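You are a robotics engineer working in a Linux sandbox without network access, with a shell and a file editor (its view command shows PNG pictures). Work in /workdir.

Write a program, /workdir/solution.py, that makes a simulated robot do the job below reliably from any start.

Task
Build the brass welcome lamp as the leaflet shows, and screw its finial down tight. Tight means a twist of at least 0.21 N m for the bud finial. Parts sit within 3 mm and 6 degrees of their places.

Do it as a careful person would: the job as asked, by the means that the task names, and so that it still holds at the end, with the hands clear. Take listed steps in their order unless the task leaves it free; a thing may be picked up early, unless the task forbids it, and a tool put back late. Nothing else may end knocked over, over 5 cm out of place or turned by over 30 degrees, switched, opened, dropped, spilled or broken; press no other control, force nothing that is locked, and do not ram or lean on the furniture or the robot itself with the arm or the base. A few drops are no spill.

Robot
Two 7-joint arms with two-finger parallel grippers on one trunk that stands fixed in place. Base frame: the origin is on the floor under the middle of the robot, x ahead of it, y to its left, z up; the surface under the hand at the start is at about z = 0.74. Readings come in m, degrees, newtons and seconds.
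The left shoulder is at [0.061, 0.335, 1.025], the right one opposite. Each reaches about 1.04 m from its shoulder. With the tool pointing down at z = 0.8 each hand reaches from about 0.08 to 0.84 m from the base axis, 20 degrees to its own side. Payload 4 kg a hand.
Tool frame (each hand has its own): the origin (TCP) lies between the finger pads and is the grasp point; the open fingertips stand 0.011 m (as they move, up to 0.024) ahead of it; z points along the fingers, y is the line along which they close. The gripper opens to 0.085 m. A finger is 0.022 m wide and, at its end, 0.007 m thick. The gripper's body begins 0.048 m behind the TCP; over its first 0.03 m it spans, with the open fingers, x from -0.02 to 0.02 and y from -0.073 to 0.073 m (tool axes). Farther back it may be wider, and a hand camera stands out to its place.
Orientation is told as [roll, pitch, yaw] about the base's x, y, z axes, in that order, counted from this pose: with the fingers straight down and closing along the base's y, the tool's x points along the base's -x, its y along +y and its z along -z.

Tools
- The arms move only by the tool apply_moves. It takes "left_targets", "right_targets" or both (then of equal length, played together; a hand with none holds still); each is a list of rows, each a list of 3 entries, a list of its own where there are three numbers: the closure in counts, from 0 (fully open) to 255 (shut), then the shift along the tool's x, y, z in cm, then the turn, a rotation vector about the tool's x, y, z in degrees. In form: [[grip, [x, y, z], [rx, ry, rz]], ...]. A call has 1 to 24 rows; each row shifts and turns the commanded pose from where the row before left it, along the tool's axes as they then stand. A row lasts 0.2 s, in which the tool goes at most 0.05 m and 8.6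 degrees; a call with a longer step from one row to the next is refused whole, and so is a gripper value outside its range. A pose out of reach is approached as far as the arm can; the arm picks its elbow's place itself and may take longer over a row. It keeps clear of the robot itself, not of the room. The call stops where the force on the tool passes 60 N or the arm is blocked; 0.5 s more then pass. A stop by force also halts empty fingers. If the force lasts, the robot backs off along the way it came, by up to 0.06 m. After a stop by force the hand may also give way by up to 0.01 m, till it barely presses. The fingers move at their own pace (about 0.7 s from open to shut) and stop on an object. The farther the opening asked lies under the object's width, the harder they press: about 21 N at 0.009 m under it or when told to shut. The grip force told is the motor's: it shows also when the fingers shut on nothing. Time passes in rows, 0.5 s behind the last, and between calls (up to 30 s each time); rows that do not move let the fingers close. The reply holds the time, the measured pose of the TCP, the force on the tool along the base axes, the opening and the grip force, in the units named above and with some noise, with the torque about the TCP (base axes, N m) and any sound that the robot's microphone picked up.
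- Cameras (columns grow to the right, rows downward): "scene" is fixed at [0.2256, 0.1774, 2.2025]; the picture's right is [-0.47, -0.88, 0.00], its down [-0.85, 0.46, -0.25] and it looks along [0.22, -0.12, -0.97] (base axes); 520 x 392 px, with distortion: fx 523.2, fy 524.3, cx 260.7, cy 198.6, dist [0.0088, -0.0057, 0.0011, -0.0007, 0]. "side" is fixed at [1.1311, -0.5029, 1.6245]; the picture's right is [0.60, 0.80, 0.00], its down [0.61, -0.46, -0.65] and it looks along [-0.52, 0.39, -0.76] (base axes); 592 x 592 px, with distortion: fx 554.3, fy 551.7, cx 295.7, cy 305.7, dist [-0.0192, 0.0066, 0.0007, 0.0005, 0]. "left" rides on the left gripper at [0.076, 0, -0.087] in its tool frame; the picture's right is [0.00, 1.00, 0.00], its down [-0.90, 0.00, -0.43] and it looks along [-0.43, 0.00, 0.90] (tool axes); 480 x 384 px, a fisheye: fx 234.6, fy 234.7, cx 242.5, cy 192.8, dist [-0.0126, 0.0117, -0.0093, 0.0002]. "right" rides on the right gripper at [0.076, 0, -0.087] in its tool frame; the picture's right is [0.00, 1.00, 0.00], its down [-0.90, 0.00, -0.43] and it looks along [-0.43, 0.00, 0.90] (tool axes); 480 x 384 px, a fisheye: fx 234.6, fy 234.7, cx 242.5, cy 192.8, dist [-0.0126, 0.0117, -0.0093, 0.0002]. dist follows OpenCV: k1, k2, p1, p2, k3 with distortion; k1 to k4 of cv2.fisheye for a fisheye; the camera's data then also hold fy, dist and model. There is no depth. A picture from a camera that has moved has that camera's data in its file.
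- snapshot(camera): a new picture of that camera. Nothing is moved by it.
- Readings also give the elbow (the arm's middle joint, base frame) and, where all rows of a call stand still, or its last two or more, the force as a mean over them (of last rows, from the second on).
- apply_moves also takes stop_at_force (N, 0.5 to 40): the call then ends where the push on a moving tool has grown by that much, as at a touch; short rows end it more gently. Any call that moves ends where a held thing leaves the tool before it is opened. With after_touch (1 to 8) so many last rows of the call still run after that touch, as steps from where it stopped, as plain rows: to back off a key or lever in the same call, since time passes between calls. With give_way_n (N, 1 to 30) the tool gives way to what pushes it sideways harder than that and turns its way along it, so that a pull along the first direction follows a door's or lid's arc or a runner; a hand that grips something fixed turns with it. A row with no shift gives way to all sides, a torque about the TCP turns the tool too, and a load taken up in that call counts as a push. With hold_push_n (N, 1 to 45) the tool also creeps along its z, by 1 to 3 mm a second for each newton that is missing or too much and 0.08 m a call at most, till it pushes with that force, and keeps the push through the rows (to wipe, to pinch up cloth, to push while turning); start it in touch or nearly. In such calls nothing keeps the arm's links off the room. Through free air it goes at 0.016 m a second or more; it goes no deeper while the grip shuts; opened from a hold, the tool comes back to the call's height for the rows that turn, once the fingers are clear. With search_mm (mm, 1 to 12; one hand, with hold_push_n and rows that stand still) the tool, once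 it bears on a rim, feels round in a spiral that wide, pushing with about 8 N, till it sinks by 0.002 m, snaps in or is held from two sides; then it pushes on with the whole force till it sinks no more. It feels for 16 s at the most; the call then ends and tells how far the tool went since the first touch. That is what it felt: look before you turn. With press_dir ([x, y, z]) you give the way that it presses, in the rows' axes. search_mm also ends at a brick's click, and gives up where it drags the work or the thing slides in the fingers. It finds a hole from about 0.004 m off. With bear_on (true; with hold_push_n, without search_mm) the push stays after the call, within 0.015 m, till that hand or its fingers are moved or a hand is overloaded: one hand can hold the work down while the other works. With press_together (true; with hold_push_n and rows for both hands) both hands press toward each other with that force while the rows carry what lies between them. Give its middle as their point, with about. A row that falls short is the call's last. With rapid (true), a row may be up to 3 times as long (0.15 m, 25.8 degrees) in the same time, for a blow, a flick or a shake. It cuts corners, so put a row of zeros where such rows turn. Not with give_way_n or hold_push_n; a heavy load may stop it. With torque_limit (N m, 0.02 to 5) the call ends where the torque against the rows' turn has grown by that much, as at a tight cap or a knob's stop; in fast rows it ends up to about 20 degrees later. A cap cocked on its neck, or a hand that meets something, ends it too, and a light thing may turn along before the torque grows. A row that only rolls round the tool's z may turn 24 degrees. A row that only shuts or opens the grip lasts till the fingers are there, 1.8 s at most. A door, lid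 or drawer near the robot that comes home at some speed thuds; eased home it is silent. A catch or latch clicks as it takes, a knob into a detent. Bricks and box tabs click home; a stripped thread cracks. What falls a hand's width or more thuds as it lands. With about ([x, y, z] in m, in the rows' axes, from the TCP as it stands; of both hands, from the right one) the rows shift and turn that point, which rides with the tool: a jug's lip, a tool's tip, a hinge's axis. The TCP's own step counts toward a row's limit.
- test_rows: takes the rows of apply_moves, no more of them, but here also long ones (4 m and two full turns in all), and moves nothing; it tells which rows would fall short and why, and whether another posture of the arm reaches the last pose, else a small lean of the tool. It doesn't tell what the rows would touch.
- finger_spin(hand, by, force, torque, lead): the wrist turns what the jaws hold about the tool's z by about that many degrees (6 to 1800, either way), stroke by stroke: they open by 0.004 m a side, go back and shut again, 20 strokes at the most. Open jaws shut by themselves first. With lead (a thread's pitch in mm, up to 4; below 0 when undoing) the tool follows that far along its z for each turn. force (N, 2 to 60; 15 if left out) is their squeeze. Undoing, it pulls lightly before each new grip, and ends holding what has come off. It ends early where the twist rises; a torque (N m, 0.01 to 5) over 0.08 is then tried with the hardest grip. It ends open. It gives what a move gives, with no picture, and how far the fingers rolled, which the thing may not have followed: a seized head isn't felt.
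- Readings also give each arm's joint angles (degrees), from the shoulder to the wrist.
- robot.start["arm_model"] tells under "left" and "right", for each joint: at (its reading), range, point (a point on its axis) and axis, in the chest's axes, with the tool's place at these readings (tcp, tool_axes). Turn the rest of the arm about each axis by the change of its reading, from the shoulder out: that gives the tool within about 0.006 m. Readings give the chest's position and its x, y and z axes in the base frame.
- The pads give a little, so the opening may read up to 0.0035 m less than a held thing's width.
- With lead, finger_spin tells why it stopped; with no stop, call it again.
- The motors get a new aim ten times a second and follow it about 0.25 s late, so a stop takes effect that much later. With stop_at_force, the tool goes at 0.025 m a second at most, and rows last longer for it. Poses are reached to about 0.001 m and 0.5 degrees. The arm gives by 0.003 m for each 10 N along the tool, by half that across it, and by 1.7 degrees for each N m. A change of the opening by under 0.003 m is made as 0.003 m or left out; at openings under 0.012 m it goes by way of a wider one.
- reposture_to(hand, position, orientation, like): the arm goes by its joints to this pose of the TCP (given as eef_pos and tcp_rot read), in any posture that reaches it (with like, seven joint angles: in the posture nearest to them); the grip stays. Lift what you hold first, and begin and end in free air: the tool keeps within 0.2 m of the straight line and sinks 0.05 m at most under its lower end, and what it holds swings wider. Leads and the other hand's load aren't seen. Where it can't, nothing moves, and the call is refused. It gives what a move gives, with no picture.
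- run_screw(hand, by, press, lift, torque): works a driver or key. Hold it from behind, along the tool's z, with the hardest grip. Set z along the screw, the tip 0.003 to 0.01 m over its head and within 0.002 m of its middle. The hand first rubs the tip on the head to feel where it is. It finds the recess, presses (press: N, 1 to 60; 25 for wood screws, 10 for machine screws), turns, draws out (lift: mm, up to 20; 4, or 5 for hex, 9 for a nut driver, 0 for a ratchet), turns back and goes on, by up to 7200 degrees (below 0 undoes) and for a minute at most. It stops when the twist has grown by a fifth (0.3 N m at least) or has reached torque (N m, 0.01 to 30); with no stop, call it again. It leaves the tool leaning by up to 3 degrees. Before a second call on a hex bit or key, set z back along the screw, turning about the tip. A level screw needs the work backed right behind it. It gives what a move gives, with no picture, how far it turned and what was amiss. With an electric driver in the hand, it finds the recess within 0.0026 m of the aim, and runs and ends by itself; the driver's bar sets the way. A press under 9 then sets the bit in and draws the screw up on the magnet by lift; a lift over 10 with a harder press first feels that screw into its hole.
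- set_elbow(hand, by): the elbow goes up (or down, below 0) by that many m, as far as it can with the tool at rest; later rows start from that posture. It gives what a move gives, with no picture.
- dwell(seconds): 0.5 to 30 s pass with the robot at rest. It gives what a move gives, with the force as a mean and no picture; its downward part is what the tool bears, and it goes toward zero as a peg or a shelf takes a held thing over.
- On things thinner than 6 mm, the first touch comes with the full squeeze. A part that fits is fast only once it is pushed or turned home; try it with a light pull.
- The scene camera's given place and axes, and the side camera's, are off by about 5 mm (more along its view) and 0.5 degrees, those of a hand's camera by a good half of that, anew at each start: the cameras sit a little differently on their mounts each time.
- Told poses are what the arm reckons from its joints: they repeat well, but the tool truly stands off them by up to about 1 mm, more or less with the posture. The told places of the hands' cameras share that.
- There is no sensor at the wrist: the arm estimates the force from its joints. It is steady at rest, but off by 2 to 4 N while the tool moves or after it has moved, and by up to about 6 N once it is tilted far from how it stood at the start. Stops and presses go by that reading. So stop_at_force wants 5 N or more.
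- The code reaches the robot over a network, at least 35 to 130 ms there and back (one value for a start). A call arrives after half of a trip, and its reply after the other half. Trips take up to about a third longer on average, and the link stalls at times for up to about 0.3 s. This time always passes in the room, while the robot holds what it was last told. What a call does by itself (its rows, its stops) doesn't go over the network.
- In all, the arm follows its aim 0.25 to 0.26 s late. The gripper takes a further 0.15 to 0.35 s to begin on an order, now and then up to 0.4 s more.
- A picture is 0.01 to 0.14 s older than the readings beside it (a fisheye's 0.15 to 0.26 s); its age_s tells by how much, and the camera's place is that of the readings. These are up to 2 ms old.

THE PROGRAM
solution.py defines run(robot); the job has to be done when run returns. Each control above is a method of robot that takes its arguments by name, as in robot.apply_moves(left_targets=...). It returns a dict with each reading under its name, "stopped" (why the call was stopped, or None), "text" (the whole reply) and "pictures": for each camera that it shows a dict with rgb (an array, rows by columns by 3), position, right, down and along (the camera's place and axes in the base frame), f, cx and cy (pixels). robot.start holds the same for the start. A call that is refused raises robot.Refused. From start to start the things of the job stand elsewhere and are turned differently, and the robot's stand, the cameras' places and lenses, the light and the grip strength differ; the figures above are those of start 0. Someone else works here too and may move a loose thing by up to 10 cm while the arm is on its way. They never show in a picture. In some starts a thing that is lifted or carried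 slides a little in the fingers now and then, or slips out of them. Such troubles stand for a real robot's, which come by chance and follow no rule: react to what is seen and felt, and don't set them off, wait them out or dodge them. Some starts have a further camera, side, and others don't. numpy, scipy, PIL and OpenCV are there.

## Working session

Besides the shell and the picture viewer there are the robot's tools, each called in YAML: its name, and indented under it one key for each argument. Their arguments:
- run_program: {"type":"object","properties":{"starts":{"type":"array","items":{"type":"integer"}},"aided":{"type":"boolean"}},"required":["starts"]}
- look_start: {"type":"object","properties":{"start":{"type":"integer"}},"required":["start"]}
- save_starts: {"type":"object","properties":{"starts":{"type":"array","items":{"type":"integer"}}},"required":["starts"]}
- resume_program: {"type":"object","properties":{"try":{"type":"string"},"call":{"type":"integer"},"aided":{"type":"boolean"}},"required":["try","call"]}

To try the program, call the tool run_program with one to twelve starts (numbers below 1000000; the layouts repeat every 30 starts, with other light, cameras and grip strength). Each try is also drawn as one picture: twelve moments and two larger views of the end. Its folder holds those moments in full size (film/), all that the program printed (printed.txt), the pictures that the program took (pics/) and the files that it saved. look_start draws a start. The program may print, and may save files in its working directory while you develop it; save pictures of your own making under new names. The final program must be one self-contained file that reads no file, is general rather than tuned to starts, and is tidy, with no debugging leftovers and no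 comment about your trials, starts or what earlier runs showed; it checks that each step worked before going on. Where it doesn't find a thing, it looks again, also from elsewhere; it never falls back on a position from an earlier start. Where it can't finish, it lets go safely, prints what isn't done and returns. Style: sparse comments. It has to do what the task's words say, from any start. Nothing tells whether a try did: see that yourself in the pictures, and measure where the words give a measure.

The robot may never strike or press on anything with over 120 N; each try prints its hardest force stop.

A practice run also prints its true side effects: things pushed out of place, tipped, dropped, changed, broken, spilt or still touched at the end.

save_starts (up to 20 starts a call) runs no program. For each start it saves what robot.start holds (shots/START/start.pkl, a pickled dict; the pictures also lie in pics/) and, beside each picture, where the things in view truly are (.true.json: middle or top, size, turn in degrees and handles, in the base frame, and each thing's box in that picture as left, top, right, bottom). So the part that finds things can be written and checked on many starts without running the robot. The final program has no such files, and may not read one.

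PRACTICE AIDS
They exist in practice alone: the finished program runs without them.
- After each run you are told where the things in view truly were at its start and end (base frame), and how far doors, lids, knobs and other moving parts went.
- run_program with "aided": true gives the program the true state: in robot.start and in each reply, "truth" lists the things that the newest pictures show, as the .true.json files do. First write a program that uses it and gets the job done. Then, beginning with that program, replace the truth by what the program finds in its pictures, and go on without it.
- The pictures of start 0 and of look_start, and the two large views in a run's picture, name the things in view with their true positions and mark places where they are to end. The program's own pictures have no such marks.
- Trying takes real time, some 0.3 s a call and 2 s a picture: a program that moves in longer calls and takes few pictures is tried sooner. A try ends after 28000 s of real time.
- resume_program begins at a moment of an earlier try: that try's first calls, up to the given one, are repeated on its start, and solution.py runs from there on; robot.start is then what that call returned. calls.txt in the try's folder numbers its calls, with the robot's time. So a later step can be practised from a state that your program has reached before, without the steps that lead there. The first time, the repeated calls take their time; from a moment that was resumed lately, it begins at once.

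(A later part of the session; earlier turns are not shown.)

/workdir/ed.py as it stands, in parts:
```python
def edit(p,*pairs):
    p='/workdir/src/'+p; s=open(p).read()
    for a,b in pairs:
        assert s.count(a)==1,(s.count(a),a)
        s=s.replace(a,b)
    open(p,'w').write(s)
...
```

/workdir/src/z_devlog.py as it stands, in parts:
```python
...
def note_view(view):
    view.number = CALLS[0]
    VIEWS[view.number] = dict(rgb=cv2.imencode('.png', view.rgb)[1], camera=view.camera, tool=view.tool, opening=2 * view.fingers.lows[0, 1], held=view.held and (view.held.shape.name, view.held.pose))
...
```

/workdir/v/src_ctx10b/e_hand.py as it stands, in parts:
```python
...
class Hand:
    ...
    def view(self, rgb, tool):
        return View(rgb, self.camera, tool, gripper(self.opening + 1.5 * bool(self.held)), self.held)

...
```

```bash
cd /workdir; sed -n 1101,1620p solution.py
```

```text
        near = box_distance(centres[:, None], lows, highs) - self.radii[:, None] - room < FAR
        for index in np.flatnonzero(near.any(1)):
            boxes, points = near[index], uncarry(tool, self.skins[index])
            points = points[((points > lows[boxes].min(0) - 20) & (points < highs[boxes].max(0) + 20)).all(1)]
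            if len(points):
                least = min(least, (box_distance(points[:, None], lows[boxes], highs[boxes]) - room[boxes]).min())
        if held:
            for index in np.flatnonzero(length(centres - held.centre) - self.radii < held.shape.radius + FAR):
                least = min(least, held.distance(uncarry(tool, self.skins[index])).min())
        return least

    def allow(self, hand, poses, margin):
        """Whether the hand can go through these poses without unwinding its wrist or coming too near."""
        if not hand.reaches(poses) or np.abs(np.diff([*map(hand.posture, poses)], axis=0)).max(initial=0) > 60:
            return False
        return all(self.clearance(hand, pose, hand.opening, hand.held) >= margin for pose in poses)


def lifted(hand, tool, level):
    """The pose raised to that level, and drawn toward the shoulder if it is then out of reach."""
    tool = above(tool, max(level - tool[2, 3], 0))
    inward = unit((hand.shoulder - tool[:3, 3]) * [1, 1, 0])
    return next((pose for pose in (shift(inward * far) @ tool for far in range(0, 200, 20))
                 if hand.strain(pose) < 2.2), tool)


def route(hand, goal, obstacles):
    """Poses that lead the hand to the goal, as low and as direct as the things allow, or None."""
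    start = hand.pose
    if not hand.reaches([goal]):
        return None

    def leg(first, last, margin):
        for winding in (0, 1) if margin > 8 else (0,):
            poses = between(first, last, 25.0 if hand.held else 35.0, winding)
            if obstacles.allow(hand, [first, *poses], margin):
                return poses
        return None

    def ramped(poses):
        foot = lifted(hand, start, lowest)
        rise = leg(start, foot, margins[0])
        for count in range(len(poses) - 1, 0, -1) if rise else ():
            ramp = leg(foot, above(poses[count], -20), 10) and leg(foot, poses[count], 10)
            if ramp:
                return rise + ramp + poses[count + 1:]
        return poses

    margins = [min(obstacles.clearance(hand, pose, hand.opening, hand.held) - 1.5, 10) for pose in (start, goal)]
    lowest = max(min(start[2, 3], goal[2, 3]), CRUISE)
    for level in sorted({lowest, *(level for level in (930, 990, 1050, 1110) if level > lowest)}):
        stops, poses = [start, lifted(hand, start, level), lifted(hand, goal, level), goal], []
        for first, last, margin in zip(stops, stops[1:], (margins[0], 10, margins[1])):
            part = leg(first, last, margin)
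            if part is None:
                break
            poses += part
        else:
            return ramped(poses) if hand.held and level > lowest else poses

    def free(pose):
        far = [length(pose[:3, 3] - end[:3, 3]) for end in (start, goal)]
        margin = min(10, margins[0] + 0.08 * far[0], margins[1] + 0.08 * far[1])
        floor = min(CRUISE, start[2, 3] + 0.3 * far[0], goal[2, 3] + 0.3 * far[1]) - 2
        inside = pose[2, 3] > floor and pose[0, 3] > 280 and tilt_of(pose) < 70
        return inside and obstacles.clearance(hand, pose, hand.opening, hand.held) >= margin

    return wander(hand, start, goal, free)


def wander(hand, start, goal, free):
    """A way of free poses, found by growing a tree of random steps from each end till the two meet."""

    def leg(first, last):
        count = int(np.abs(last - first) @ LEVERS / 20) + 1
        poses = [hand.tool_at(angles) for angles in np.linspace(first, last, count + 1)[1:]]
        return poses if all(free(pose) for phase in (2, 0, 1, 3) for pose in poses[phase::4]) else None

    random = np.random.default_rng(0)
    trees = [[(hand.posture(pose), [pose])] for pose in (start, goal)]
    for attempt in range(800):
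        tree, far_tree = trees[attempt % 2], trees[1 - attempt % 2]
        angles, poses = tree[int(len(tree) * random.random() ** 2)]
        aim = nudged(poses[-1], random.normal((0, 0, 35, 0, 0, 0), (45, 45, 35, 12, 12, 15)), poses[-1][:3, 3])
        step = hand.reaches([aim]) and leg(angles, hand.posture(aim))
        if step:
            tree.append((hand.posture(aim), poses + step))
            far_angles, far_poses = min(far_tree, key=lambda node: np.abs(node[0] - tree[-1][0]) @ LEVERS)
            link = leg(tree[-1][0], far_angles)
            if link:
                poses = poses + step + link + far_poses[-2::-1]
                poses = poses[::-1] if attempt % 2 else poses
                return poses[2:-1:2] + [goal]
    return None


# ---------------------------------------------------------------- grips and plans

Grip = collections.namedtuple('Grip', 'pose width opening cost')
Plan = collections.namedtuple('Plan', 'hand part grip way')
SPINS = [turn(Z, angle) for angle in range(0, 360, 15)]
PITCHES = (0, 20, -20, -32, -40, 45, -45)
ANY_PITCH = range(-165, 181, 15)
HOVER = 60.0
STEEPEST = 53.0


def pinches(width, point, depth, pitches=PITCHES, corner=0, spare=14.0, frame=np.eye(4), cost=0.0):
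    """Grips with the point that far behind the fingertips, near the pads' low (corner 1) or high (-1) corner."""
    grips = []
    for pitch in pitches:
        on_pad = -9 * corner * np.clip(pitch / 25, -1, 1), 0, tip_depth(width) - depth
        pose = frame @ shift(point) @ turn(Y, pitch) @ DOWN @ inverse(shift(on_pad))
        slant = wrap(pitch, 90) if abs(pitch) > 70 else pitch
        grips.append(Grip(pose, width, min(width + spare, FULL_OPENING), cost + (slant / 55) ** 2))
    return grips


def all_round(*families):
    return [grip._replace(pose=spin @ grip.pose) for grips in families for grip in grips for spin in SPINS]


def either_way(*families):
    return [grip._replace(pose=grip.pose @ turn(Z, roll)) for grips in families for grip in grips for roll in (0, 180)]


def lengthwise(rest):
    """Upright grips on the two ends of an arm that lies on its side."""
    grips = []
    for z, yaw in itertools.product(range(12, 23, 2), (-6, -3, 0, 3, 6)):
        end = shift(carry(rest, (ARM.low[0], 0, z))) @ turn(Z, heading(rest[:3, 0]) + 90)
        frame = inverse(rest) @ end @ shift(0, -40, 0) @ turn(Z, yaw)
        across, along, _ = uncarry(frame, ARM.skin).T
        along = along[np.abs(across) < 11]
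        grips += pinches(80, (0, (along.min() + along.max()) / 2, 0), 2.6, (0,), frame=frame, cost=0.5 + abs(yaw) / 20)
    return grips


def endwise(shape):
    """Grips on the two ends of a round part that lies on its side."""
    frame = shift(shape.centre[2] * Z) @ turn(X, 90)
    return either_way(pinches(shape.high[2], 0 * Z, 4, (0,), spare=10, frame=frame, cost=1.0))


def edgewise(width, x, z, depth, pitches, yaw=0, **options):
    """Grips that close in the plane of an arm that lies on either side."""
    frames = (shift(x, 0, z) @ turn(X, side * 90) @ turn(Z, side * yaw) for side in (1, -1))
    return [grip for frame in frames for grip in pinches(width, 0 * Z, depth, pitches, frame=frame, **options)]


GRIPS = {
    FOOT: all_round(pinches(8, 62 * Z, 12, (-40, -48), spare=28)),
    BELL: all_round(pinches(29.4, 33 * Z, 7)),
    LARGE_DISH: all_round(pinches(26, 9 * Z, 2.5, corner=1)),
    BALL: all_round(pinches(38, 20 * Z, 8)),
    HUB: all_round(pinches(78, 6 * Z, 2.5, corner=1)),
    CAP: all_round(pinches(63, 4.5 * Z, 2.5, corner=1, spare=10)),
    SPOOL: all_round(pinches(28, 43.6 * Z, 7)),
    SMALL_DISH: all_round(pinches(26, 11 * Z, 2.5, corner=1, spare=10)),
    FINIAL: all_round(pinches(32, 17.5 * Z, 7, (0,))),
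    CUP: all_round(pinches(38, 21 * Z, 6)),
    ARM: either_way(pinches(ARM_WIDTH, (16, 0, 20), 3, (0, 16, 30), spare=13),
                    pinches(ARM_WIDTH, (25, 0, 27), 7, (-16, 0, 16, 30, 44), spare=13, cost=0.4)),
}
SPARE_GRIPS = {
    BELL: all_round(pinches(45, 5 * Z, 5, ANY_PITCH, cost=0.3), pinches(29.4, 33 * Z, 4, (60, -60, 75, -75)),
                    endwise(BELL)),
    BALL: all_round(pinches(38, 20 * Z, 8, ANY_PITCH, cost=0.3), endwise(BALL)),
    HUB: all_round(*(pinches(78, 10 * Z, 2.5, ANY_PITCH, corner, cost=0.3) for corner in (1, -1))),
    CAP: all_round(*(pinches(63, 4 * Z, 2.5, ANY_PITCH, corner, cost=0.3) for corner in (1, -1))),
    SPOOL: all_round(pinches(28, 43.6 * Z, 5, ANY_PITCH, cost=0.3), endwise(SPOOL)),
    FINIAL: all_round(pinches(32, 17.5 * Z, 7, (42, -42, 47, -47)), pinches(32, 17.5 * Z, 7, ANY_PITCH, cost=0.3),
                      endwise(FINIAL)),
    CUP: all_round(pinches(38, 21 * Z, 5, ANY_PITCH, cost=0.3),
                   *(pinches(38, 21 * Z, 3, (120, -120, 135, -135, 150, -150, 180), corner, cost=0.6)
                     for corner in (1, -1))),
    ARM: either_way(*map(lengthwise, ARM.rests[1:]),
                    *(pinches(width, point, depth, range(-64, 49, 16), spare=10, cost=0.5) for width, point, depth in (
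                        (ARM_WIDTH, (22, 0, 24), 4), (ARM_WIDTH, (36, 0, 28), 5), (22, (PEG_AT, 0, 26), 4))),
                    edgewise(20.7, PEG_AT, 26.6, 5, range(-39, 52, 15), corner=0.5, spare=10, cost=0.8),
                    edgewise(TENON_HEIGHT, 0, TENON_HEIGHT / 2, 2.7, (-39, -24, 36, 51), corner=1, spare=10, cost=0.8),
                    edgewise(13.6, 0, 4, 0.8, (-35, -45), 90, corner=1, spare=8, cost=1.2)),
}
PRESSES = all_round(pinches(0, 0 * Z, 0, corner=0.8, spare=0))
TENON_GRIPS = either_way(edgewise(TENON_HEIGHT, -3, TENON_HEIGHT / 2, 3.4, (6,)))


def same_pinch(first, second):
    """Whether the fingertips close on about the same place and along the same line in both poses."""
    return length(carry(first, 18 * Z) - carry(second, 18 * Z)) < 15 and abs(first[:3, 1] @ second[:3, 1]) > 0.975


class Passage:
    """Rates the straight way on which a hand comes to a pose to grip or to let go."""

    def __init__(self, things, own, distance, margin, slack=0.0, tried=()):
        self.things, self.own, self.tried = Obstacles(things), Obstacles(own), tried
        self.distance, self.margin, self.slack, self.known = distance, margin, slack, {}

    def remembered(self, rate, hand, tool, way, *more):
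        key = rate.__name__, hand.name, (tool.round(2) + 0.0).tobytes(), way[2] == 1, *more
            self.known[key] = rate(hand, tool, way, *more)

    def strain(self, hand, tool, way):
        if tilt_of(tool) > STEEPEST + 3 * self.slack:
            return math.inf
        return max(hand.strain(tool), hand.strain(shift(way * self.distance) @ tool))

    def tightness(self, hand, tool, way, width, opening):
        poses = [shift(way * far) @ tool for far in np.linspace(0, self.distance, int(self.distance / 18) + 2)]
        alike = [other for other in self.tried if same_pinch(tool, other)]
        lowest = min(table_clearance(tool, width), table_clearance(tool, opening))
        if len(alike) > 2 or lowest < 0.4 - self.slack / 2 or not hand.reaches(poses):
            return math.inf
        least, own = self.things.clearance(hand, tool, width), 4.0
        for pose in poses:
            least = min(least, self.things.clearance(hand, pose, opening))
            own = min(own, self.own.clearance(hand, pose, opening))
            if min(least - self.margin, own - 0.4) < -self.slack:
                return math.inf
        repeats = sum(length(rotation_of(inverse(tool) @ other)) < 8 for other in alike)
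        return 2 * (1 - least / FAR) ** 3 + 1.5 * (1 - own / 4) ** 2 + 2 * repeats


def cheapest(options):
    """Each option is a choice and the passages that it takes; they are looked at closely only while they can win."""
    rated = [(cost + sum(passage.remembered(passage.strain, *where[:3]) for passage, *where in passages),
              choice, passages) for cost, choice, passages in options]
    least, best = math.inf, None
    for cost, choice, passages in sorted(rated, key=lambda entry: entry[0]):
        if cost >= least:
            break
        for passage, *where in passages:
            if cost < least:
                cost += passage.remembered(passage.tightness, *where)
        if cost < least:
            least, best = cost, choice
    return least, best


def all_grips(shape):
    return GRIPS[shape] + SPARE_GRIPS.get(shape, [])


def rolled(shape, pose):
    """The poses in which a part that lies in that pose looks the same."""
    return [pose] if shape is ARM or abs(pose[2, 2]) > 0.99 else [pose @ spin for spin in SPINS]


def can_rest(shape, rest, grip):
    """Whether the grip can set its part down in that way."""
    tools = (pose @ grip.pose for pose in rolled(shape, above(rest, TABLE)))
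    return any(tilt_of(tool) < STEEPEST and table_clearance(tool, grip.width) > 0.4 for tool in tools)


@functools.cache
def resting_grips(shape, count):
    return [grip for grip in all_grips(shape) if any(can_rest(shape, rest, grip) for rest in shape.rests[:count])]


def righting_grips(part):
    """The grips that can set the part down upright, or at least more so than it lies."""
    better = [tilt_of(rest @ DOWN) < tilt_of(part.pose @ DOWN) - 20 for rest in part.shape.rests]
    return resting_grips(part.shape, max(sum(better), 1)) + TENON_GRIPS * (part.shape is ARM)


def ways_to_take(hands, part, grips, passage):
    for hand in hands:
        for grip in grips:
            tool = part.pose @ grip.pose
            for cost, way in ((0.0, Z), (1.5, -tool[:3, 2])):
                if passage.remembered(passage.strain, hand, tool, way) < math.inf:
                    yield grip.cost + cost, Plan(hand, part, grip, way), [(passage, hand, tool, way, *grip[1:3])]


def ways_to_carry(takes, goals, leaving):
    for cost, plan, passages in takes:
        for goal in goals:
            tool = goal @ plan.grip.pose
            if tool[2, 2] < -0.5 and leaving.remembered(leaving.strain, plan.hand, tool, Z) < math.inf:
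                yield cost, plan, passages + [(leaving, plan.hand, tool, Z, *plan.grip[1:3])]


def hands_apart(first, second):
    """Whether two hands can come to these grips on one part, and leave them, without touching."""
    backs = [shift(-far * Z) for far in (0, 15, 30)]
    pairs = [(first.pose, second.pose @ back) for back in backs] + [(first.pose @ back, second.pose) for back in backs]
    return all(gripper(second.opening).distance(carry(inverse(b) @ a, gripper(first.opening).skin)).min() > 5
               for a, b in pairs)


def ways_to_meet(giver, given, taker, grips, passage):
    """Poses in the air at which the taker, coming from its own side, can grip what the giver holds."""
    for grip in filter(functools.partial(hands_apart, given), grips):
        first, second = given.pose[:3, 2], grip.pose[:3, 2]
        up, left, axes = -unit(first + second), unit(second - first) * giver.side, np.eye(4)
        axes[:3, :3] = np.cross(left, up), left, up
        for x, y, z, yaw in itertools.product((420, 500, 580), range(-240, 241, 120), (110, 190, 270), (-25, 0, 25)):
            pose = shift(x, y, TABLE + z) @ turn(Z, yaw) @ axes
            passages = [(passage, hand, pose @ each.pose, -(pose @ each.pose)[:3, 2], *each[1:3])
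                        for hand, each in ((giver, given), (taker, grip))]
            yield grip.cost + z / 200, (pose, grip), passages


# ---------------------------------------------------------------- the lamp

Seat = collections.namedtuple('Seat', 'base poses entry keep')
STEPS = [BELL, LARGE_DISH, BALL, HUB, *[ARM] * 6, CAP, SPOOL, SMALL_DISH, FINIAL, *[CUP] * 6]
LEVEL = {BELL: FOOT_DECK, LARGE_DISH: 63, BALL: 81, HUB: 121, CAP: 147, SPOOL: 160, SMALL_DISH: 204, FINIAL: 224}
IN_SLOT = shift(SLOT_AT, 0, HUB_DECK - TENON_DEPTH)
ON_PAD = shift(PEG_AT, 0, PAD_TOP)
PECKS = [(-0.2, 0), (-1.1, 0), (0.8, 0), (0, 1), (0, -1), (-2, 0), (1.8, 0), (-1.2, 1), (-1.2, -1), (1, 1), (1, -1)]
REACH = 625.0
SURVEY_LEVEL = 1045.0
TRIES = 30
TIGHT = 0.21

UPRIGHT = np.array([20, 20, 0.3, 0.01, 0.01, 30])
SEATED = np.array([2, 2, 1, 1.5, 1.5, 5])
GRIPPED = np.array([0.6, 1.2, 0.6, 1.0, 1.5, 1.5])
SLIPPED = np.array([6, 1.5, 6, 3, 15, 3])
IN_AIR = np.array([3, 3, 3, 2, 2, 2])


def lamp_before(foot, shape):
    """The lamp that stands in the way when that shape's turn comes, with arms wherever they might be."""
    steps = STEPS[:len(STEPS) - STEPS[::-1].index(shape) - 1]
    things = [foot] + [Thing(step, above(foot.pose, LEVEL[step])) for step in LEVEL if step in steps]
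    for spin in SPINS[::2]:
        arm = above(foot.pose, LEVEL[HUB]) @ spin @ IN_SLOT
        things += [Thing(step, pose) for step, pose in ((ARM, arm), (CUP, arm @ ON_PAD)) if step in steps]
    return things


def on_table(shape, poses):
    return Seat(None, [alike for pose in poses for alike in rolled(shape, pose)], 0, None)


def gap_to_lane(points, start, end):
    way = end - start
    share = np.clip((points - start) @ way / (way @ way + 1e-9), 0, 1)
    return length(points - start - share[..., None] * way)


def outline_of(thing):
    return carry(thing.pose, thing.shape.skin)[:, :2]


def has_moved(thing, pose, distance, angle):
    step = step_between(pose, thing.pose, thing.shape.centre)
    return length(step[:3]) > distance or length(step[3:]) > angle


def lies_flat(part, goal):
    error = step_between(goal, part.pose, part.shape.centre)
    return error[2] < 2.2 and length(error[3:5]) < 4


def sits_well(part, goal):
    return lies_flat(part, goal) and (part.shape is not SMALL_DISH or not has_moved(part, goal, math.inf, 2.5))


class Job:
    def __init__(self, robot):
        self.robot = robot
        self.hands = [Hand(robot, 'left'), Hand(robot, 'right')]
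        self.furniture, self.loose, self.lamp = [], [], []
        self.doubtful, self.askew, self.tried, self.missed = [], [], [], []
        self.table = self.site = None
        self.surveys, self.boldness = 0, 0.0
        self.unsure, self.prepared, self.tight = True, False, False

    def things(self, *but):
        return [thing for thing in self.furniture + self.loose + self.lamp if thing not in but]

    def on_lamp(self, shape):
        return [thing for thing in self.lamp if thing.shape is shape]

    def other(self, hand):
        return self.hands[hand is self.hands[0]]

    # ------------------------------------------------------------ getting about

    def surroundings(self, hand):
        return Obstacles(self.things() + [self.other(hand).as_thing()])

    def travel(self, hand, goal):
        poses = route(hand, goal, self.surroundings(hand))
        if poses is None:
            raise Setback(f'no free way for the {hand.name} hand')
        hand.follow(poses)

    def park(self, hand):
        if length(hand.pose[:3, 3] - hand.home[:3, 3]) > 15:
            self.travel(hand, hand.home)
            hand.straighten()

    def wake(self):
        for hand in self.hands:
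            hand.send(between(hand.pose, above(hand.pose, max(1090 - hand.pose[2, 3], 0))))
        for hand in sorted(self.hands, key=lambda hand: -hand.pose[1, 3] * hand.side):
            hand.send(between(hand.pose, shift(hand.home[:3, 3] - hand.pose[:3, 3]) @ hand.pose))
            hand.straighten()

    def look_around(self, hand, offsets, targets=None):
        """Pictures from places beside the hand's own, as far as they are free, drawn back till the targets show."""
        start, obstacles, views = hand.pose, self.surroundings(hand), []
        margin = min(obstacles.clearance(hand, start, hand.opening, hand.held) - 1, 6)
        aside = unit(start[:3, 1] * [1, 1, 0])
        for offset in offsets:
            places = [shift(aside * offset * share + np.cross(aside, Z) * back) @ start
                      for share in (1.0, 0.5, 0.0) for back in range(0, 80, 12)]
            if targets is not None:
                places.sort(key=lambda place: -hand.view(None, place).sees(targets, 4.0).sum())
            ways = (between(hand.pose, place, 12.0) for place in places)
            hand.follow(next((poses for poses in ways if obstacles.allow(hand, poses, margin)), [hand.pose]))
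            views.append(hand.look())
        return views

    # ------------------------------------------------------------ knowing where things are

    def sweep(self):
        """Pictures of the whole table, from other places each time."""
        views, self.surveys = [], self.surveys + 1
        lanes = np.array([530, 380, 230, 80]) + (-35, 0, 35)[self.surveys % 3]
        for hand in self.hands:
            self.park(self.other(hand))
            hand.set_opening(FULL_OPENING)
            for x, yaw, ys in ((480, 90, lanes), (600, 270, lanes[::-1])):
                for y in ys:
                    self.travel(hand, shift(x, y * hand.side, SURVEY_LEVEL) @ turn(Z, yaw * hand.side) @ DOWN)
                    views.append(hand.look())
        return views

    def survey(self):
        """Finds the furniture, the lamp and the loose parts afresh."""
        views = self.sweep()
        if self.table is None:
            for hand in self.hands:
                hand.camera.balance([view.rgb for view in views if view.camera is hand.camera])
            calibrate(views, [], (14, 10, 6, 3, 2, 1.5))
            parts = find_parts(views, *find_furniture(views), KIT)
            calibrate(views, [part for part in parts if part.score > 0.6], (2.5, 1.5, 1.5))
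        *self.table, self.furniture = find_furniture(views)
        if len(self.lamp) == 1 and not self.doubtful:
            self.lamp = []
        if self.lamp:
            self.find_lamp(views)
        parts = find_parts(views, *self.table, self.furniture, self.missing(), self.lamp, self.missed)
        self.lamp += [Thing(FOOT, shift(*part.pose[:2, 3], TABLE), UPRIGHT) for part in parts if part.shape is FOOT]
        self.loose = [part for part in parts if part.shape is not FOOT]
        for part in list(self.doubtful):
            if self.unseen()[part.shape] and self.shows(part, views):
                self.doubtful.remove(part)
                self.lamp.append(part)
        self.doubtful = [part for part in self.doubtful if self.unseen()[part.shape]]
        if self.unseen() and (self.surveys % 3 or not self.lamp):
            raise Setback('not all parts were seen')

    def missing(self):
        return collections.Counter(KIT) - collections.Counter(part.shape for part in self.lamp)

    def unseen(self):
        return self.missing() - collections.Counter(part.shape for part in self.loose)

    def shows(self, part, views):
        """Whether these views show the part in its place on the lamp."""
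        trial, views = Thing(part.shape, part.pose, SEATED), best_views(part, views, 6)
        score = fit(trial, views, self.things(part), fine=(4, 2.5, 1.5, 1.5))
        return score > 0.33

    def widest(self):
        return (self.on_lamp(LARGE_DISH) or self.lamp)[0]

    def shift_lamp(self, way):
        for thing in self.lamp + self.doubtful:
            thing.pose = shift(way[0], way[1], 0) @ thing.pose

    def find_lamp(self, views):
        """Looks for the lamp all round the place where it stood, and for the arms or cups last put on it."""
        widest = self.widest()
        near = best_views(widest, views, 5)
        ways = sorted(lattice((-110, -110, 0), (110, 110, 0), 12.0)[::2], key=length)
        trials = []
        for way in [np.zeros(3), *ways]:
            trial = Thing(widest.shape, shift(way) @ widest.pose, UPRIGHT)
            trials.append((fit(trial, near, coarse=(6, 3), fine=()), trial))
            if trials[-1][0] > 0.5:
                break
        self.shift_lamp(max(trials, key=lambda entry: entry[0])[1].centre - widest.centre)
        for part in self.on_lamp(self.lamp[-1].shape):
            if part.shape in (ARM, CUP) and not self.shows(part, views):
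                self.lamp.remove(part)
                self.doubtful.append(part)

    def measure(self, thing, views, least, others=None, **options):
        """Fits the thing to the views; where they don't show it, it isn't where it was."""
        before = thing.pose
        others = self.things() if others is None else others
        others = [other for other in others if length(other.centre - thing.centre) < other.shape.radius + 150]
        score = fit(thing, views, others, **options)
        if score < least:
            thing.pose = before
            self.missed.append(thing)
            raise Setback(f'the {thing.shape.name} is not where it was expected')
        return score

    def confirm(self, part, views, others):
        """Measures a loose part, which the newest picture must still show."""
        self.measure(part, views, 0.3, others)
        if agreement([Edges(part, views[-1], others)], 0.8) < 0.27:
            raise Setback(f'the {part.shape.name} has moved')

    def check_hold(self, hand, views):
        """Finds how the part sits in the fingers; its distance from the camera is kept unless it has clearly slid."""
        views, held, up = [view.in_tool_frame() for view in views], hand.held, hand.pose[2, :3]
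        held.firm = 3.5 * unit(held.centre - hand.camera.pose[:3, 3])
        start, best = held.pose, self.measure(held, views, 0, []) + 0.1
```

```bash
cd /workdir; sed -n 1621,2147p solution.py
```

```text
        for drop in (0, 4, 8):
            slid = Thing(held.shape, shift(-drop * up) @ start, SLIPPED, 0.6 * unit(np.cross(Y, up)))
            score = self.measure(slid, views, 0, [], coarse=(9, 6, 4, 3))
            if score > best:
                held.pose, best = slid.pose, score
            if best > 0.55:
                break
        self.measure(held, views, 0.3, [])

    # ------------------------------------------------------------ taking and leaving

    def taking(self, part, slack=0.0):
        return Passage(self.things(part), [part], HOVER, 3.0 - self.boldness, slack, self.tried)

    def leaving(self, seat, *but, slack=0.0):
        if seat.base is None:
            return Passage(self.things(*but), [], HOVER, 5.0, slack)
        return Passage(self.things(*but, *self.lamp), self.lamp, seat.entry + 14, 5.0, slack)

    def goals(self, seat):
        """The poses that a part may take in the seat, straight under those at which it enters."""
        base = np.eye(4) if seat.base is None else seat.base.pose
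        return [above(base @ pose @ shift(seat.entry * Z), -seat.entry) for pose in seat.poses]

    def grasp(self, plan):
        """Shuts the hand on the part; False if the plan turns out not to suit the way the part lies."""
        hand, part, grip, way = plan
        other = self.other(hand)
        others = self.things() + [other.as_thing()] * bool(other.held)
        if not other.held:
            self.park(other)
        self.travel(hand, shift(way * HOVER) @ part.pose @ grip.pose)
        hand.set_opening(grip.opening)
        views = self.look_around(hand, (20, -20))
        score = self.measure(part, views, 0.1, others, coarse=(8, 5, 3, 3))
        if score < 0.55 and part in self.loose and second_look(part, views, others):
            return False
        self.confirm(part, views, others)
        tool = part.pose @ grip.pose
        if self.taking(part, 0.8).tightness(hand, tool, way, grip.width, grip.opening) == math.inf:
            return False
        hand.settle(shift(way * HOVER) @ tool, 1.0)
        hand.grip, hand.way_out = grip, hand.pose
        self.tried.append(tool)
        if hand.feel(shift(way * 7) @ tool, 8, 5.0) or hand.feel(shift(way * 1.5) @ tool, 6, 1.5):
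            raise Setback(f'the fingers met something on the way to the {part.shape.name}')
        self.confirm(part, views + [hand.look()], others)
        hand.settle(part.pose @ grip.pose, 0.7)
        hand.set_opening(grip.width - 12)
        if not -5 < hand.opening - grip.width < 2.5:
            raise Setback(f'the fingers did not shut on the {part.shape.name}')
        return True

    def pick(self, plan):
        hand, part, grip, way = plan
        if not self.grasp(plan):
            return False
        self.loose.remove(part)
        hand.held = Thing(part.shape, inverse(hand.pose) @ part.pose, GRIPPED)
        hand.back_out()
        self.check_hold(hand, [hand.look()])
        return True

    def pose_in(self, seat, hand):
        """The number of the seat's pose that suits the way the part is held, or None."""
        leaving = self.leaving(seat, slack=2.0)
        tools = [goal @ inverse(hand.held.pose) for goal in self.goals(seat)]
        return cheapest((abs(heading(hand.pose[:3, 1] @ tool[:3, 1::-1])) / 400, number,
                         [(leaving, hand, tool, Z, *hand.grip[1:3])]) for number, tool in enumerate(tools))[1]

    def bring(self, hand, seat):
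        """Carries the held part over the seat, and tells which of the seat's poses it is to take."""
        number = self.pose_in(seat, hand)
        if number is None:
            raise Setback(f'the {hand.held.shape.name} cannot be set down as it is held')
        self.travel(hand, above(self.goals(seat)[number] @ inverse(hand.held.pose), self.leaving(seat).distance))
        return number

    def put_down(self, hand, seat):
        shape, pose = hand.held.shape, self.goals(seat)[self.bring(hand, seat)]
        part = Thing(shape, pose, RESTING if pose[2, 2] > shape.rests[0][2, 2] - 0.01 else LYING)
        self.check_hold(hand, [hand.look()])
        tool = part.pose @ inverse(hand.held.pose)
        hand.move(above(tool, HOVER))
        hand.way_out = hand.pose
        if hand.feel(above(tool, 5), 8, 5.0):
            raise Setback('the place is not free')
        hand.feel(above(tool, -1.5), 5, 1.0)
        hand.let_go()
        hand.back_out()
        self.loose.append(part)
        self.measure(part, [hand.look()], 0.3, coarse=(6, 4, 3))

    def get_rid(self, hand):
        """Sets the held part down in a roomy place, as upright as it can be."""
        part = Thing(hand.held.shape, hand.pose @ hand.held.pose)
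        for rest, spot in itertools.product(part.shape.rests, self.spots(part)):
            seat = on_table(part.shape, [spot @ spin @ rest for spin in SPINS[::2]])
            if self.pose_in(seat, hand) is not None:
                return self.put_down(hand, seat)
        raise Setback(f'there is no place for the {part.shape.name}')

    def lay_down(self, hand):
        """Lowers whatever the fingers hold till it touches the table, and lets go."""
        part = Thing(hand.held.shape, hand.pose @ hand.held.pose)
        for spot in self.spots(part):
            poses = route(hand, shift(spot[:3, 3] + 110 * Z - part.centre) @ hand.pose, self.surroundings(hand))
            if poses:
                hand.follow(poses)
                hand.way_out = hand.pose
                hand.feel(above(hand.pose, -table_clearance(hand.pose, hand.opening)), 6, 4.0)
                hand.let_go()
                hand.back_out()
                return
        raise Setback(f'there is no way to set the {part.shape.name} down')

    def rate_places(self, part, places):
        """The room that the part would have at these places, and a cost for crowding, table edges and long reach."""
        low, high = self.table
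        others = cKDTree(np.concatenate([outline_of(thing) for thing in self.things(part)]))
        room = others.query(places)[0] - part.shape.radius
        reach = np.min([length(places - hand.shoulder[:2]) for hand in self.hands], 0)
        edge = np.minimum(places - low, high - places).min(1)
        cost = 3 * np.maximum(1 - room / 70, 0) + 6 * np.maximum(1 - edge / 200, 0) ** 2
        return room, cost + ((reach - 480) / 150) ** 4 + length(places - part.centre[:2]) / 500

    def spots(self, part):
        """Good places for the part, clear of the lamp and of the foot's way to its site."""
        size = part.shape.radius
        places = lattice(self.table[0] + size + 25, self.table[1] - size - 25, 20.0)
        room, cost = self.rate_places(part, places)
        free = (room > 12) & (length(places - self.site) > 165 + size)
        free &= gap_to_lane(places, self.lamp[0].pose[:2, 3], self.site) > 85 + size
        chosen = []
        for place in places[free][np.argsort(cost[free])]:
            if all(length(place - other) > 45 for other in chosen):
                chosen.append(place)
        return [shift(*place, TABLE) for place in chosen[:60]]

    def can_take(self, part):
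        """Whether a hand will get at the part, with a grip that can right it, when its turn comes."""
        lamp = lamp_before(Thing(FOOT, shift(*self.site, TABLE)), part.shape)
        gone = [other for other in self.loose if STEPS.index(other.shape) < STEPS.index(part.shape)]
        taking = Passage(self.things(part, *self.lamp, *gone) + lamp, [part], HOVER, 3.5)
        return cheapest(ways_to_take(self.hands, part, righting_grips(part), taking))[0] < 5

    def set_aside(self, part, *tests):
        """Moves the part, as upright as can be, to where it passes the first test possible; False if nowhere."""
        here = part.pose
        if part.shape is ARM and here[2, 2] < 0.7 and self.hand_over(part):
            return True

        def passes(test, pose):
            part.pose = pose
            passed = has_moved(part, here, 40, 360) or abs(pose[2, 2] - here[2, 2]) > 0.3 or test is tests[0]
            passed = passed and test(part)
            part.pose = here
            return passed

        takes = ways_to_take(self.hands, part, all_grips(part.shape), self.taking(part))
        takes = [take for take in takes if cheapest([take])[1]]
        leaving = self.leaving(on_table(part.shape, []), part)
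        for rest, test in itertools.product(part.shape.rests, tests):
            suited = [take for take in takes if can_rest(part.shape, rest, take[1].grip)]
            for spot in self.spots(part)[:30] if suited else []:
                poses = [spot @ spin @ rest for spin in SPINS[::2]]
                if cheapest(ways_to_carry(suited, on_table(part.shape, poses).poses, leaving))[1] is None:
                    continue
                if abs(rest[2, 2]) > 0.99:
                    seat = on_table(part.shape, poses if passes(test, poses[0]) else [])
                else:
                    seat = on_table(part.shape, [pose for pose in poses if passes(test, pose)])
                _, plan = cheapest(ways_to_carry(suited, seat.poses, leaving))
                if plan:
                    if self.pick(plan):
                        self.put_down(plan.hand, seat)
                    return True
        return False

    def unblock(self, parts):
        """Moves one of these parts to a better place, or else a neighbour that hems it in."""
        for tests in ((self.can_add, self.can_take), (self.can_add, bool)):
            if any(self.set_aside(part, *tests) for part in parts):
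                return

        def gap(other):
            return min(length(other.centre - part.centre) for part in parts) - other.shape.radius

        def out_of_the_way(other):
            return gap(other) > 130 and self.can_take(other)

        neighbours = sorted((other for other in self.loose if other not in parts and gap(other) < 70), key=gap)
        if not any(self.set_aside(other, out_of_the_way) for other in neighbours):
            self.boldness = (self.boldness + 1.5) % 6
            if not self.boldness:
                self.tried = []
                any(self.drag(part) for part in parts)
                raise Setback(f'the {parts[0].shape.name} lies where neither hand can take it')

    def drag(self, part):
        """Draws a part toward open space with the shut fingertips behind it, or else on it; False if neither works."""
        ways = np.array([spin[:3, 0] for spin in SPINS])
        way = ways[self.rate_places(part, (part.centre + 50 * ways)[:, :2])[1].argmin()]
        points = carry(part.pose, part.shape.skin)
        apart = length(points[:, :2] - part.centre[:2])
        points = points[apart < apart.min() + 9]
        places = [(back / 50, (*(part.centre - back * way)[:2], TABLE + 5)) for back in range(20, 70, 10)]
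        places.append((3.0, (*points[:, :2].mean(0), points[:, 2].max() + 2)))
        coming, leaving = (Passage(self.things(part), own, HOVER, 2.0) for own in ([part], []))
        options = []
        for extra, place in places:
            pull = shift(way * (40 + length(place[:2] - part.centre[:2])))
            for cost, plan, passages in ways_to_take(self.hands, Thing(part.shape, shift(*place)), PRESSES, coming):
                tool = plan.part.pose @ plan.grip.pose
                passages.append((leaving, plan.hand, pull @ tool, Z, 0, 0))
                options.append((cost + extra, (plan.hand, tool, plan.way, pull), passages))
        _, choice = cheapest(options)
        if choice is None:
            return False
        hand, tool, way_in, pull = choice
        self.park(self.other(hand))
        hand.set_opening(0)
        self.travel(hand, shift(way_in * HOVER) @ tool)
        hand.way_out = hand.pose
        if not hand.feel(tool, 6, 3.0):
            hand.feel(above(tool, max(1.5 - table_clearance(tool, 0), -10)), 6, 0.7)
        hand.move(above(hand.pose, -min(2.5, table_clearance(hand.pose, 0) - 1)), 1.0)
        hand.feel(pull @ hand.pose, 25, 4.0)
        hand.way_out = above(hand.pose, HOVER)
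        hand.back_out()
        return True

    def hand_over(self, part):
        """Stands up an arm that lies on its side: one hand lifts it by the tenon, the other takes it from there."""
        _, plan = cheapest(ways_to_take(self.hands, part, TENON_GRIPS, self.taking(part)))
        if plan is None:
            return False
        giver, taker = plan.hand, self.other(plan.hand)
        meeting = Passage(self.things(part), [], HOVER, 13.0)
        _, choice = cheapest(ways_to_meet(giver, plan.grip, taker, all_grips(ARM), meeting))
        if choice is None:
            return False
        pose, grip = choice
        if not self.pick(plan):
            return True
        self.travel(giver, pose @ plan.grip.pose)
        self.check_hold(giver, [giver.look()])
        part = Thing(ARM, giver.pose @ giver.held.pose, IN_AIR)
        if not self.grasp(Plan(taker, part, grip, -(part.pose @ grip.pose)[:3, 2])):
            raise Setback('the other hand cannot take the arm')
        taker.held, taker.way_out = Thing(ARM, inverse(taker.pose) @ part.pose, GRIPPED), None
        giver.way_out = giver.pose @ shift(-HOVER * Z)
        giver.let_go()
        giver.back_out()
        self.park(giver)
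        self.check_hold(taker, [taker.look()])
        self.get_rid(taker)
        return True

    # ------------------------------------------------------------ making room

    def choose_site(self):
        """The place within both hands' reach to which the foot is most easily slid."""
        here = self.lamp[0].pose[:2, 3]
        fixed = [outline_of(thing) for thing in self.furniture]
        loose = [(outline_of(part), part.shape) for part in self.loose]
        least, best = math.inf, here
        for site in [here, *lattice((self.table[0][0] + 85, -180), (620, 180), 15.0)]:
            reach = [length(site - hand.shoulder[:2]) for hand in self.hands]
            if max(reach) > REACH + 12 * (site is here) or min(reach) < 440:
                continue
            overlap = max([0] + [max(78 - gap_to_lane(points, here, site).min(), 95 - length(points - site).min())
                                 for points in fixed])
            cost = 0.05 * overlap if site is here else 1 + length(site - here) / 150 + overlap
            for points, shape in loose:
                if site is not here and gap_to_lane(points, here, site).min() < 76:
                    cost += 1
                elif length(points - site).min() < (125 if shape in STEPS[4:] else 90):
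                    cost += 0.6
            if cost < least:
                least, best = cost, site
        return best

    def site_foot(self):
        foot = self.lamp[0]
        here, self.site = foot.pose[:2, 3], self.choose_site()
        if length(self.site - here) < 1:
            return True
        blocking = [part for part in self.loose if gap_to_lane(outline_of(part), here, self.site).min() < 76]
        if any(self.set_aside(part, self.can_take) for part in blocking):
            return False
        way = shift(*(self.site - here), 0)
        around = Obstacles(self.things(foot))
        there = Passage(self.things(foot), [Thing(FOOT, way @ foot.pose)], HOVER, 5.0)
        options = [(cost, plan, passages + [(there, plan.hand, way @ tool, plan.way, *plan.grip[1:3])])
                   for cost, plan, passages in ways_to_take(self.hands, foot, GRIPS[FOOT], self.taking(foot))
                   for tool in [foot.pose @ plan.grip.pose]
                   if plan.way is not Z and around.allow(plan.hand, between(tool, way @ tool), 4)]
        _, plan = cheapest(options)
        if plan is None:
            raise Setback('the foot cannot be slid')
        if self.grasp(plan):
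            hand, start = plan.hand, plan.hand.pose
            hand.feel(shift(*(self.site - foot.pose[:2, 3]), 0) @ start, 35, 5.0)
            self.shift_lamp(hand.pose[:3, 3] - start[:3, 3])
            hand.way_out = shift(plan.way * HOVER) @ hand.pose
            hand.let_go()
            hand.back_out()
            self.measure(foot, self.look_around(hand, (20, -20)), 0.3, coarse=(10, 6, 4, 3))
        return False

    def make_room(self):
        """Moves away the parts that the growing lamp would shut in."""
        return not any(not self.can_take(part) and self.set_aside(part, self.can_take) for part in list(self.loose))

    # ------------------------------------------------------------ assembling

    def free_seats(self, shape):
        foot = self.lamp[0]
        if shape is ARM:
            seats = [Seat(self.on_lamp(HUB)[0], [spin @ IN_SLOT], TENON_DEPTH, None) for spin in SPINS[::4]]
        elif shape is CUP:
            poses = [ON_PAD @ spin for spin in SPINS]
            seats = [Seat(arm, poses, ARM.high[2] - PAD_TOP, None) for arm in self.on_lamp(ARM)]
        else:
            spins = SPINS
            if shape is SMALL_DISH:
                spins = [turn(Z, heading(self.on_lamp(HUB)[0].pose[:3, 0])) @ spin for spin in SPINS[2::4]]
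            seats = [Seat(foot, [above(spin, LEVEL[shape]) for spin in spins], ROD_TOP - LEVEL[shape],
                          lambda points: points[:, 2] > max(LEVEL[shape] + 2, 160))]
        taken = [part.pose[:3, 3] for part in self.on_lamp(shape)]
        return [seat for seat in seats if all(length(self.goals(seat)[0][:3, 3] - place) > 12 for place in taken)]

    def best_plan(self, parts):
        """The cheapest way found to bring one of these like parts to a free seat: its cost, plan and seat."""
        best = math.inf, None, None
        for seat, part in itertools.product(self.free_seats(parts[0].shape), parts):
            takes = ways_to_take(self.hands, part, GRIPS[part.shape], self.taking(part))
            cost, plan = cheapest(ways_to_carry(takes, self.goals(seat), self.leaving(seat, part)))
            if cost < best[0]:
                best = cost, plan, seat
            if cost < 0.7:
                break
        return best

    def can_add(self, part):
        return self.best_plan([part])[0] < 3.5

    def aim(self, hand, seat):
        """Measures the seat and the held part in the same pictures."""
        mouth = carry(seat.base.pose @ seat.poses[0], [seat.entry * Z, max(seat.entry - 25, 0) * Z])
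        views = self.look_around(hand, (45, -45, 0), mouth)
        widest = self.widest()
        trial = Thing(widest.shape, widest.pose, UPRIGHT)
        self.measure(trial, views, 0.15, self.things(widest), coarse=(8, 5, 3), fine=())
        if has_moved(trial, widest.pose, 2.0, 90):
            self.shift_lamp(trial.centre - widest.centre)
        before = seat.base.pose
        self.measure(seat.base, views, 0.25, keep=seat.keep, fine=(4, 2.5, 1.5, 1.5))
        if seat.base.shape is HUB:
            for arm in self.on_lamp(ARM):
                arm.pose = seat.base.pose @ inverse(before) @ arm.pose
        self.check_hold(hand, views)

    def insert(self, hand, tool, entry):
        """Lowers the held part into its seat, trying places close by while it lands on the rim."""
        ahead = unit(hand.pose[:3, 0] * [1, 1, 0])
        for a, b in PECKS:
            mouth = shift(a * ahead + b * np.cross(Z, ahead) + entry * Z) @ tool
            hand.come_down(mouth)
            hand.feel(above(hand.pose, -10.5), 5, 0.7)
            depth = mouth[2, 3] - hand.pose[2, 3]
            if (hand.held.shape is FINIAL and depth > 2.5) or (depth > 4 and hand.press_down(tool[2, 3])):
                return
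            hand.move(above(hand.pose, mouth[2, 3] + 8 - hand.pose[2, 3]), 4.0)
        raise Setback(f'the {hand.held.shape.name} does not go in')

    def screw_down(self, hand, seated):
        """Turns the finial till the twist stops it, following it no lower than its seat."""
        hand.held = None
        for _ in range(8):
            if hand.spin(540, 1.2 * TIGHT):
                return
            hand.move(above(hand.pose, max(seated - hand.pose[2, 3], 0)))
        raise Setback('the finial turns without coming tight')

    def tighten(self):
        finial = self.on_lamp(FINIAL)[0]
        _, plan = cheapest(ways_to_take(self.hands, finial, GRIPS[FINIAL], self.taking(finial)))
        if plan is None or not self.grasp(plan):
            raise Setback('neither hand gets at the finial')
        hand = plan.hand
        self.screw_down(hand, hand.pose[2, 3] - (finial.pose[2, 3] - TABLE - LEVEL[FINIAL]))
        tight = hand.spin(120, 2 * TIGHT) or hand.spin(120, 1.3 * TIGHT)
        views = self.withdraw(hand)
        self.measure(finial, views, 0.25)
        self.tight = tight and finial.pose[2, 3] - TABLE - LEVEL[FINIAL] < 2.5

    def withdraw(self, hand):
        """Lets go and rises from the lamp, with two looks at it."""
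        hand.let_go()
        hand.way_out = above(hand.pose, hand.way_out[2, 3] - hand.pose[2, 3])
        hand.move(above(hand.pose, 40), 8.0)
        views = [hand.look()]
        hand.back_out()
        return views + [hand.look()]

    def reseat(self, hand, grip, part, goal):
        """Takes hold of a part that sits badly, and turns it about its own axis or else presses it into its place."""
        tool, hand.grip, hand.way_out = part.pose @ grip.pose, grip, hand.pose
        hand.move(above(tool, hand.pose[2, 3] - tool[2, 3]))
        if hand.feel(above(tool, 3), 6, 3.0):
            return
        hand.settle(tool)
        hand.set_opening(grip.width - 12)
        hand.held = Thing(part.shape, inverse(grip.pose), GRIPPED)
        if lies_flat(part, goal):
            hand.move(shift(part.pose[:3, 3] - goal[:3, 3]) @ goal @ inverse(part.pose) @ hand.pose, 2.0)
        else:
            hand.move(above(goal @ grip.pose, max(part.pose[2, 3] - goal[2, 3], 0) + 1.5), 2.0)
            hand.press_down((goal @ grip.pose)[2, 3])

    def add(self, shape):
        parts = [part for part in self.loose if part.shape is shape]
        if not parts:
            raise Setback(f'no {shape.name} is in sight')
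        cost, plan, seat = self.best_plan(parts)
        if plan is None:
            return self.unblock(parts)
        hand = plan.hand
        if not self.pick(plan):
            return
        number = self.bring(hand, seat)
        self.aim(hand, seat)
        part = Thing(shape, self.goals(seat)[number], SEATED)
        self.doubtful = [other for other in self.doubtful if length(other.centre - part.centre) > 12] + [part]
        grip = plan.grip._replace(pose=inverse(hand.held.pose))
        tool = part.pose @ grip.pose
        hand.way_out = above(tool, max(seat.entry + 14, 60))
        self.insert(hand, tool, seat.entry)
        if shape is FINIAL:
            self.screw_down(hand, tool[2, 3])
        views = self.withdraw(hand)
        if shape is HUB:
            self.find_slots(part, views)
        goal = part.pose
        self.measure(part, views, 0.25, fine=(4, 2.5, 1.5, 1.5))
        for _ in range(4 if shape is SMALL_DISH else 2):
            if shape is not FINIAL and not sits_well(part, goal):
                self.reseat(hand, grip, part, goal)
                self.measure(part, self.withdraw(hand), 0.25, fine=(4, 2.5, 1.5, 1.5))
        self.lamp.append(self.doubtful.pop())
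        self.askew += [part] * (shape is not FINIAL and not sits_well(part, goal))
        self.boldness, self.tried, self.missed, self.unsure = 0.0, [], [], not self.missing()

    def find_slots(self, hub, views):
        trials = [Thing(HUB, hub.pose @ turn(Z, angle), SEATED) for angle in range(0, 60, 4)]
        hub.pose = max(trials, key=lambda trial: fit(trial, views, self.things(hub), fine=(2.5, 1.5))).pose

    # ------------------------------------------------------------ the whole job

    def free_hands(self):
        """Backs both hands out of where they are, and sets down what they hold."""
        for hand in sorted(self.hands, key=lambda hand: bool(hand.held)):
            if hand.grip and not hand.held:
                hand.let_go()
            hand.back_out()
            if not hand.held and self.other(hand).held:
                self.park(hand)
        for hand in self.hands:
            try:
                if hand.held:
                    self.check_hold(hand, [hand.look()])
                    self.get_rid(hand)
            except Setback:
                hand.back_out()
                if hand.held:
                    self.lay_down(hand)

    def advance(self):
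        """Does the next thing that the job needs."""
        if self.unsure:
            self.free_hands()
            self.survey()
            self.unsure = False
        elif len(self.lamp) == 1 and not self.prepared:
            self.prepared = self.site_foot() and self.make_room()
        elif self.on_lamp(FINIAL) and not self.tight:
            self.tighten()
        else:
            self.add(STEPS[len(self.lamp) - 1])

    def build(self):
        self.wake()
        most, tries, trouble = 0, 0, 'the work does not get on'
        while self.unsure or self.missing():
            if tries > TRIES:
                raise Setback(trouble)
            try:
                self.advance()
            except (Setback, ValueError) as error:
                self.unsure, self.prepared, trouble = True, False, str(error)
                print('Looking again:', trouble)
            most, tries = max(most, len(self.lamp)), 0 if len(self.lamp) > most else tries + 1

    def retire(self):
        """Sets down what the hands hold and takes them clear of the work."""
        for step in (self.free_hands, self.free_hands, *(functools.partial(self.park, hand) for hand in self.hands)):
            with contextlib.suppress(Setback):
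                step()

    def shortcomings(self):
        lines = [f'{shape.name}: {count} not on the lamp' for shape, count in self.missing().items()]
        lines += [f'{part.shape.name}: sits askew' for part in self.askew if part in self.lamp]
        return lines + ['finial: not tight'] * (not self.tight)


def run(robot):
    job = Job(robot)
    try:
        job.build()
    except Setback as trouble:
        print('Stopped:', trouble)
    finally:
        job.retire()
    shortcomings = job.shortcomings()
    print('Not done: ' + '; '.join(shortcomings) if shortcomings else 'The lamp is built and its finial is tight.')
```

```bash
cd /workdir; grep -n -B4 -A4 "view = self.view" src/e_hand.py; cat build.py
```

```text
167-    def look(self):
168-        self.send([self.pose])
169-        rgb = np.asarray(self.robot.snapshot(camera=self.name)['pictures'][self.name]['rgb'])
170-        CALLS[0] += 1  #DEV
171:        view = self.view(rgb, self.pose)
172-        note_view(view)  #DEV
173-        return view
174-
175-    def straighten(self):
import glob,sys,re
final='final' in sys.argv
out=''
for f in sorted(glob.glob('/workdir/src/*.py')):
    s=open(f).read()
    if final:
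        if s.startswith('#DEVFILE'): continue
        s=''.join(l.replace('#FINAL ','') for l in s.splitlines(True) if '#DEV' not in l)
    out+=s+('' if s.endswith('\n\n') else '\n')
for extra in sys.argv[1:]:
    if extra.endswith('.py'): out+=open(extra).read()
if 'resume' in sys.argv:
    import pickle,base64,zlib
    run,call=sys.argv[sys.argv.index('resume')+1:][:2]; call=int(call)
    st=pickle.load(open(f'/workdir/runs/{run}/states.pkl','rb'))[call]
    out=out.replace('    job = Job(robot)\n','    job = restore(robot, STATE, %d)\n'%call)
    out+='\nimport base64, zlib\nSTATE = pickle.loads(zlib.decompress(base64.b64decode(%r)))\n'%base64.b64encode(zlib.compress(pickle.dumps(st)))
out=re.sub(r'\n{4,}','\n\n\n',out).rstrip()+'\n'
open('/workdir/solution.py','w').write(out); compile(out,'solution.py','exec'); print(len(out.splitlines()),'lines')
```

```bash
cd /workdir; python3 - <<'E'
from ed import *
edit('e_hand.py',("""        view = self.view(rgb, self.pose)
        note_view(view)  #DEV
        return view
""","""        note_view(self.view(rgb, self.pose))  #DEV
        return self.view(rgb, self.pose)
"""))
E
python3 build.py final; grep -n -A5 "def look(self)" solution.py; mkdir -p v/final1; cp -r src solution.py v/final1/; md5sum solution.py
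```

```text
2146 lines
1062:    def look(self):
1063-        self.send([self.pose])
1064-        rgb = np.asarray(self.robot.snapshot(camera=self.name)['pictures'][self.name]['rgb'])
1065-        return self.view(rgb, self.pose)
1066-
1067-    def straighten(self):
865f5d3ee3f61a553f224aba68a2c3d5  solution.py
```

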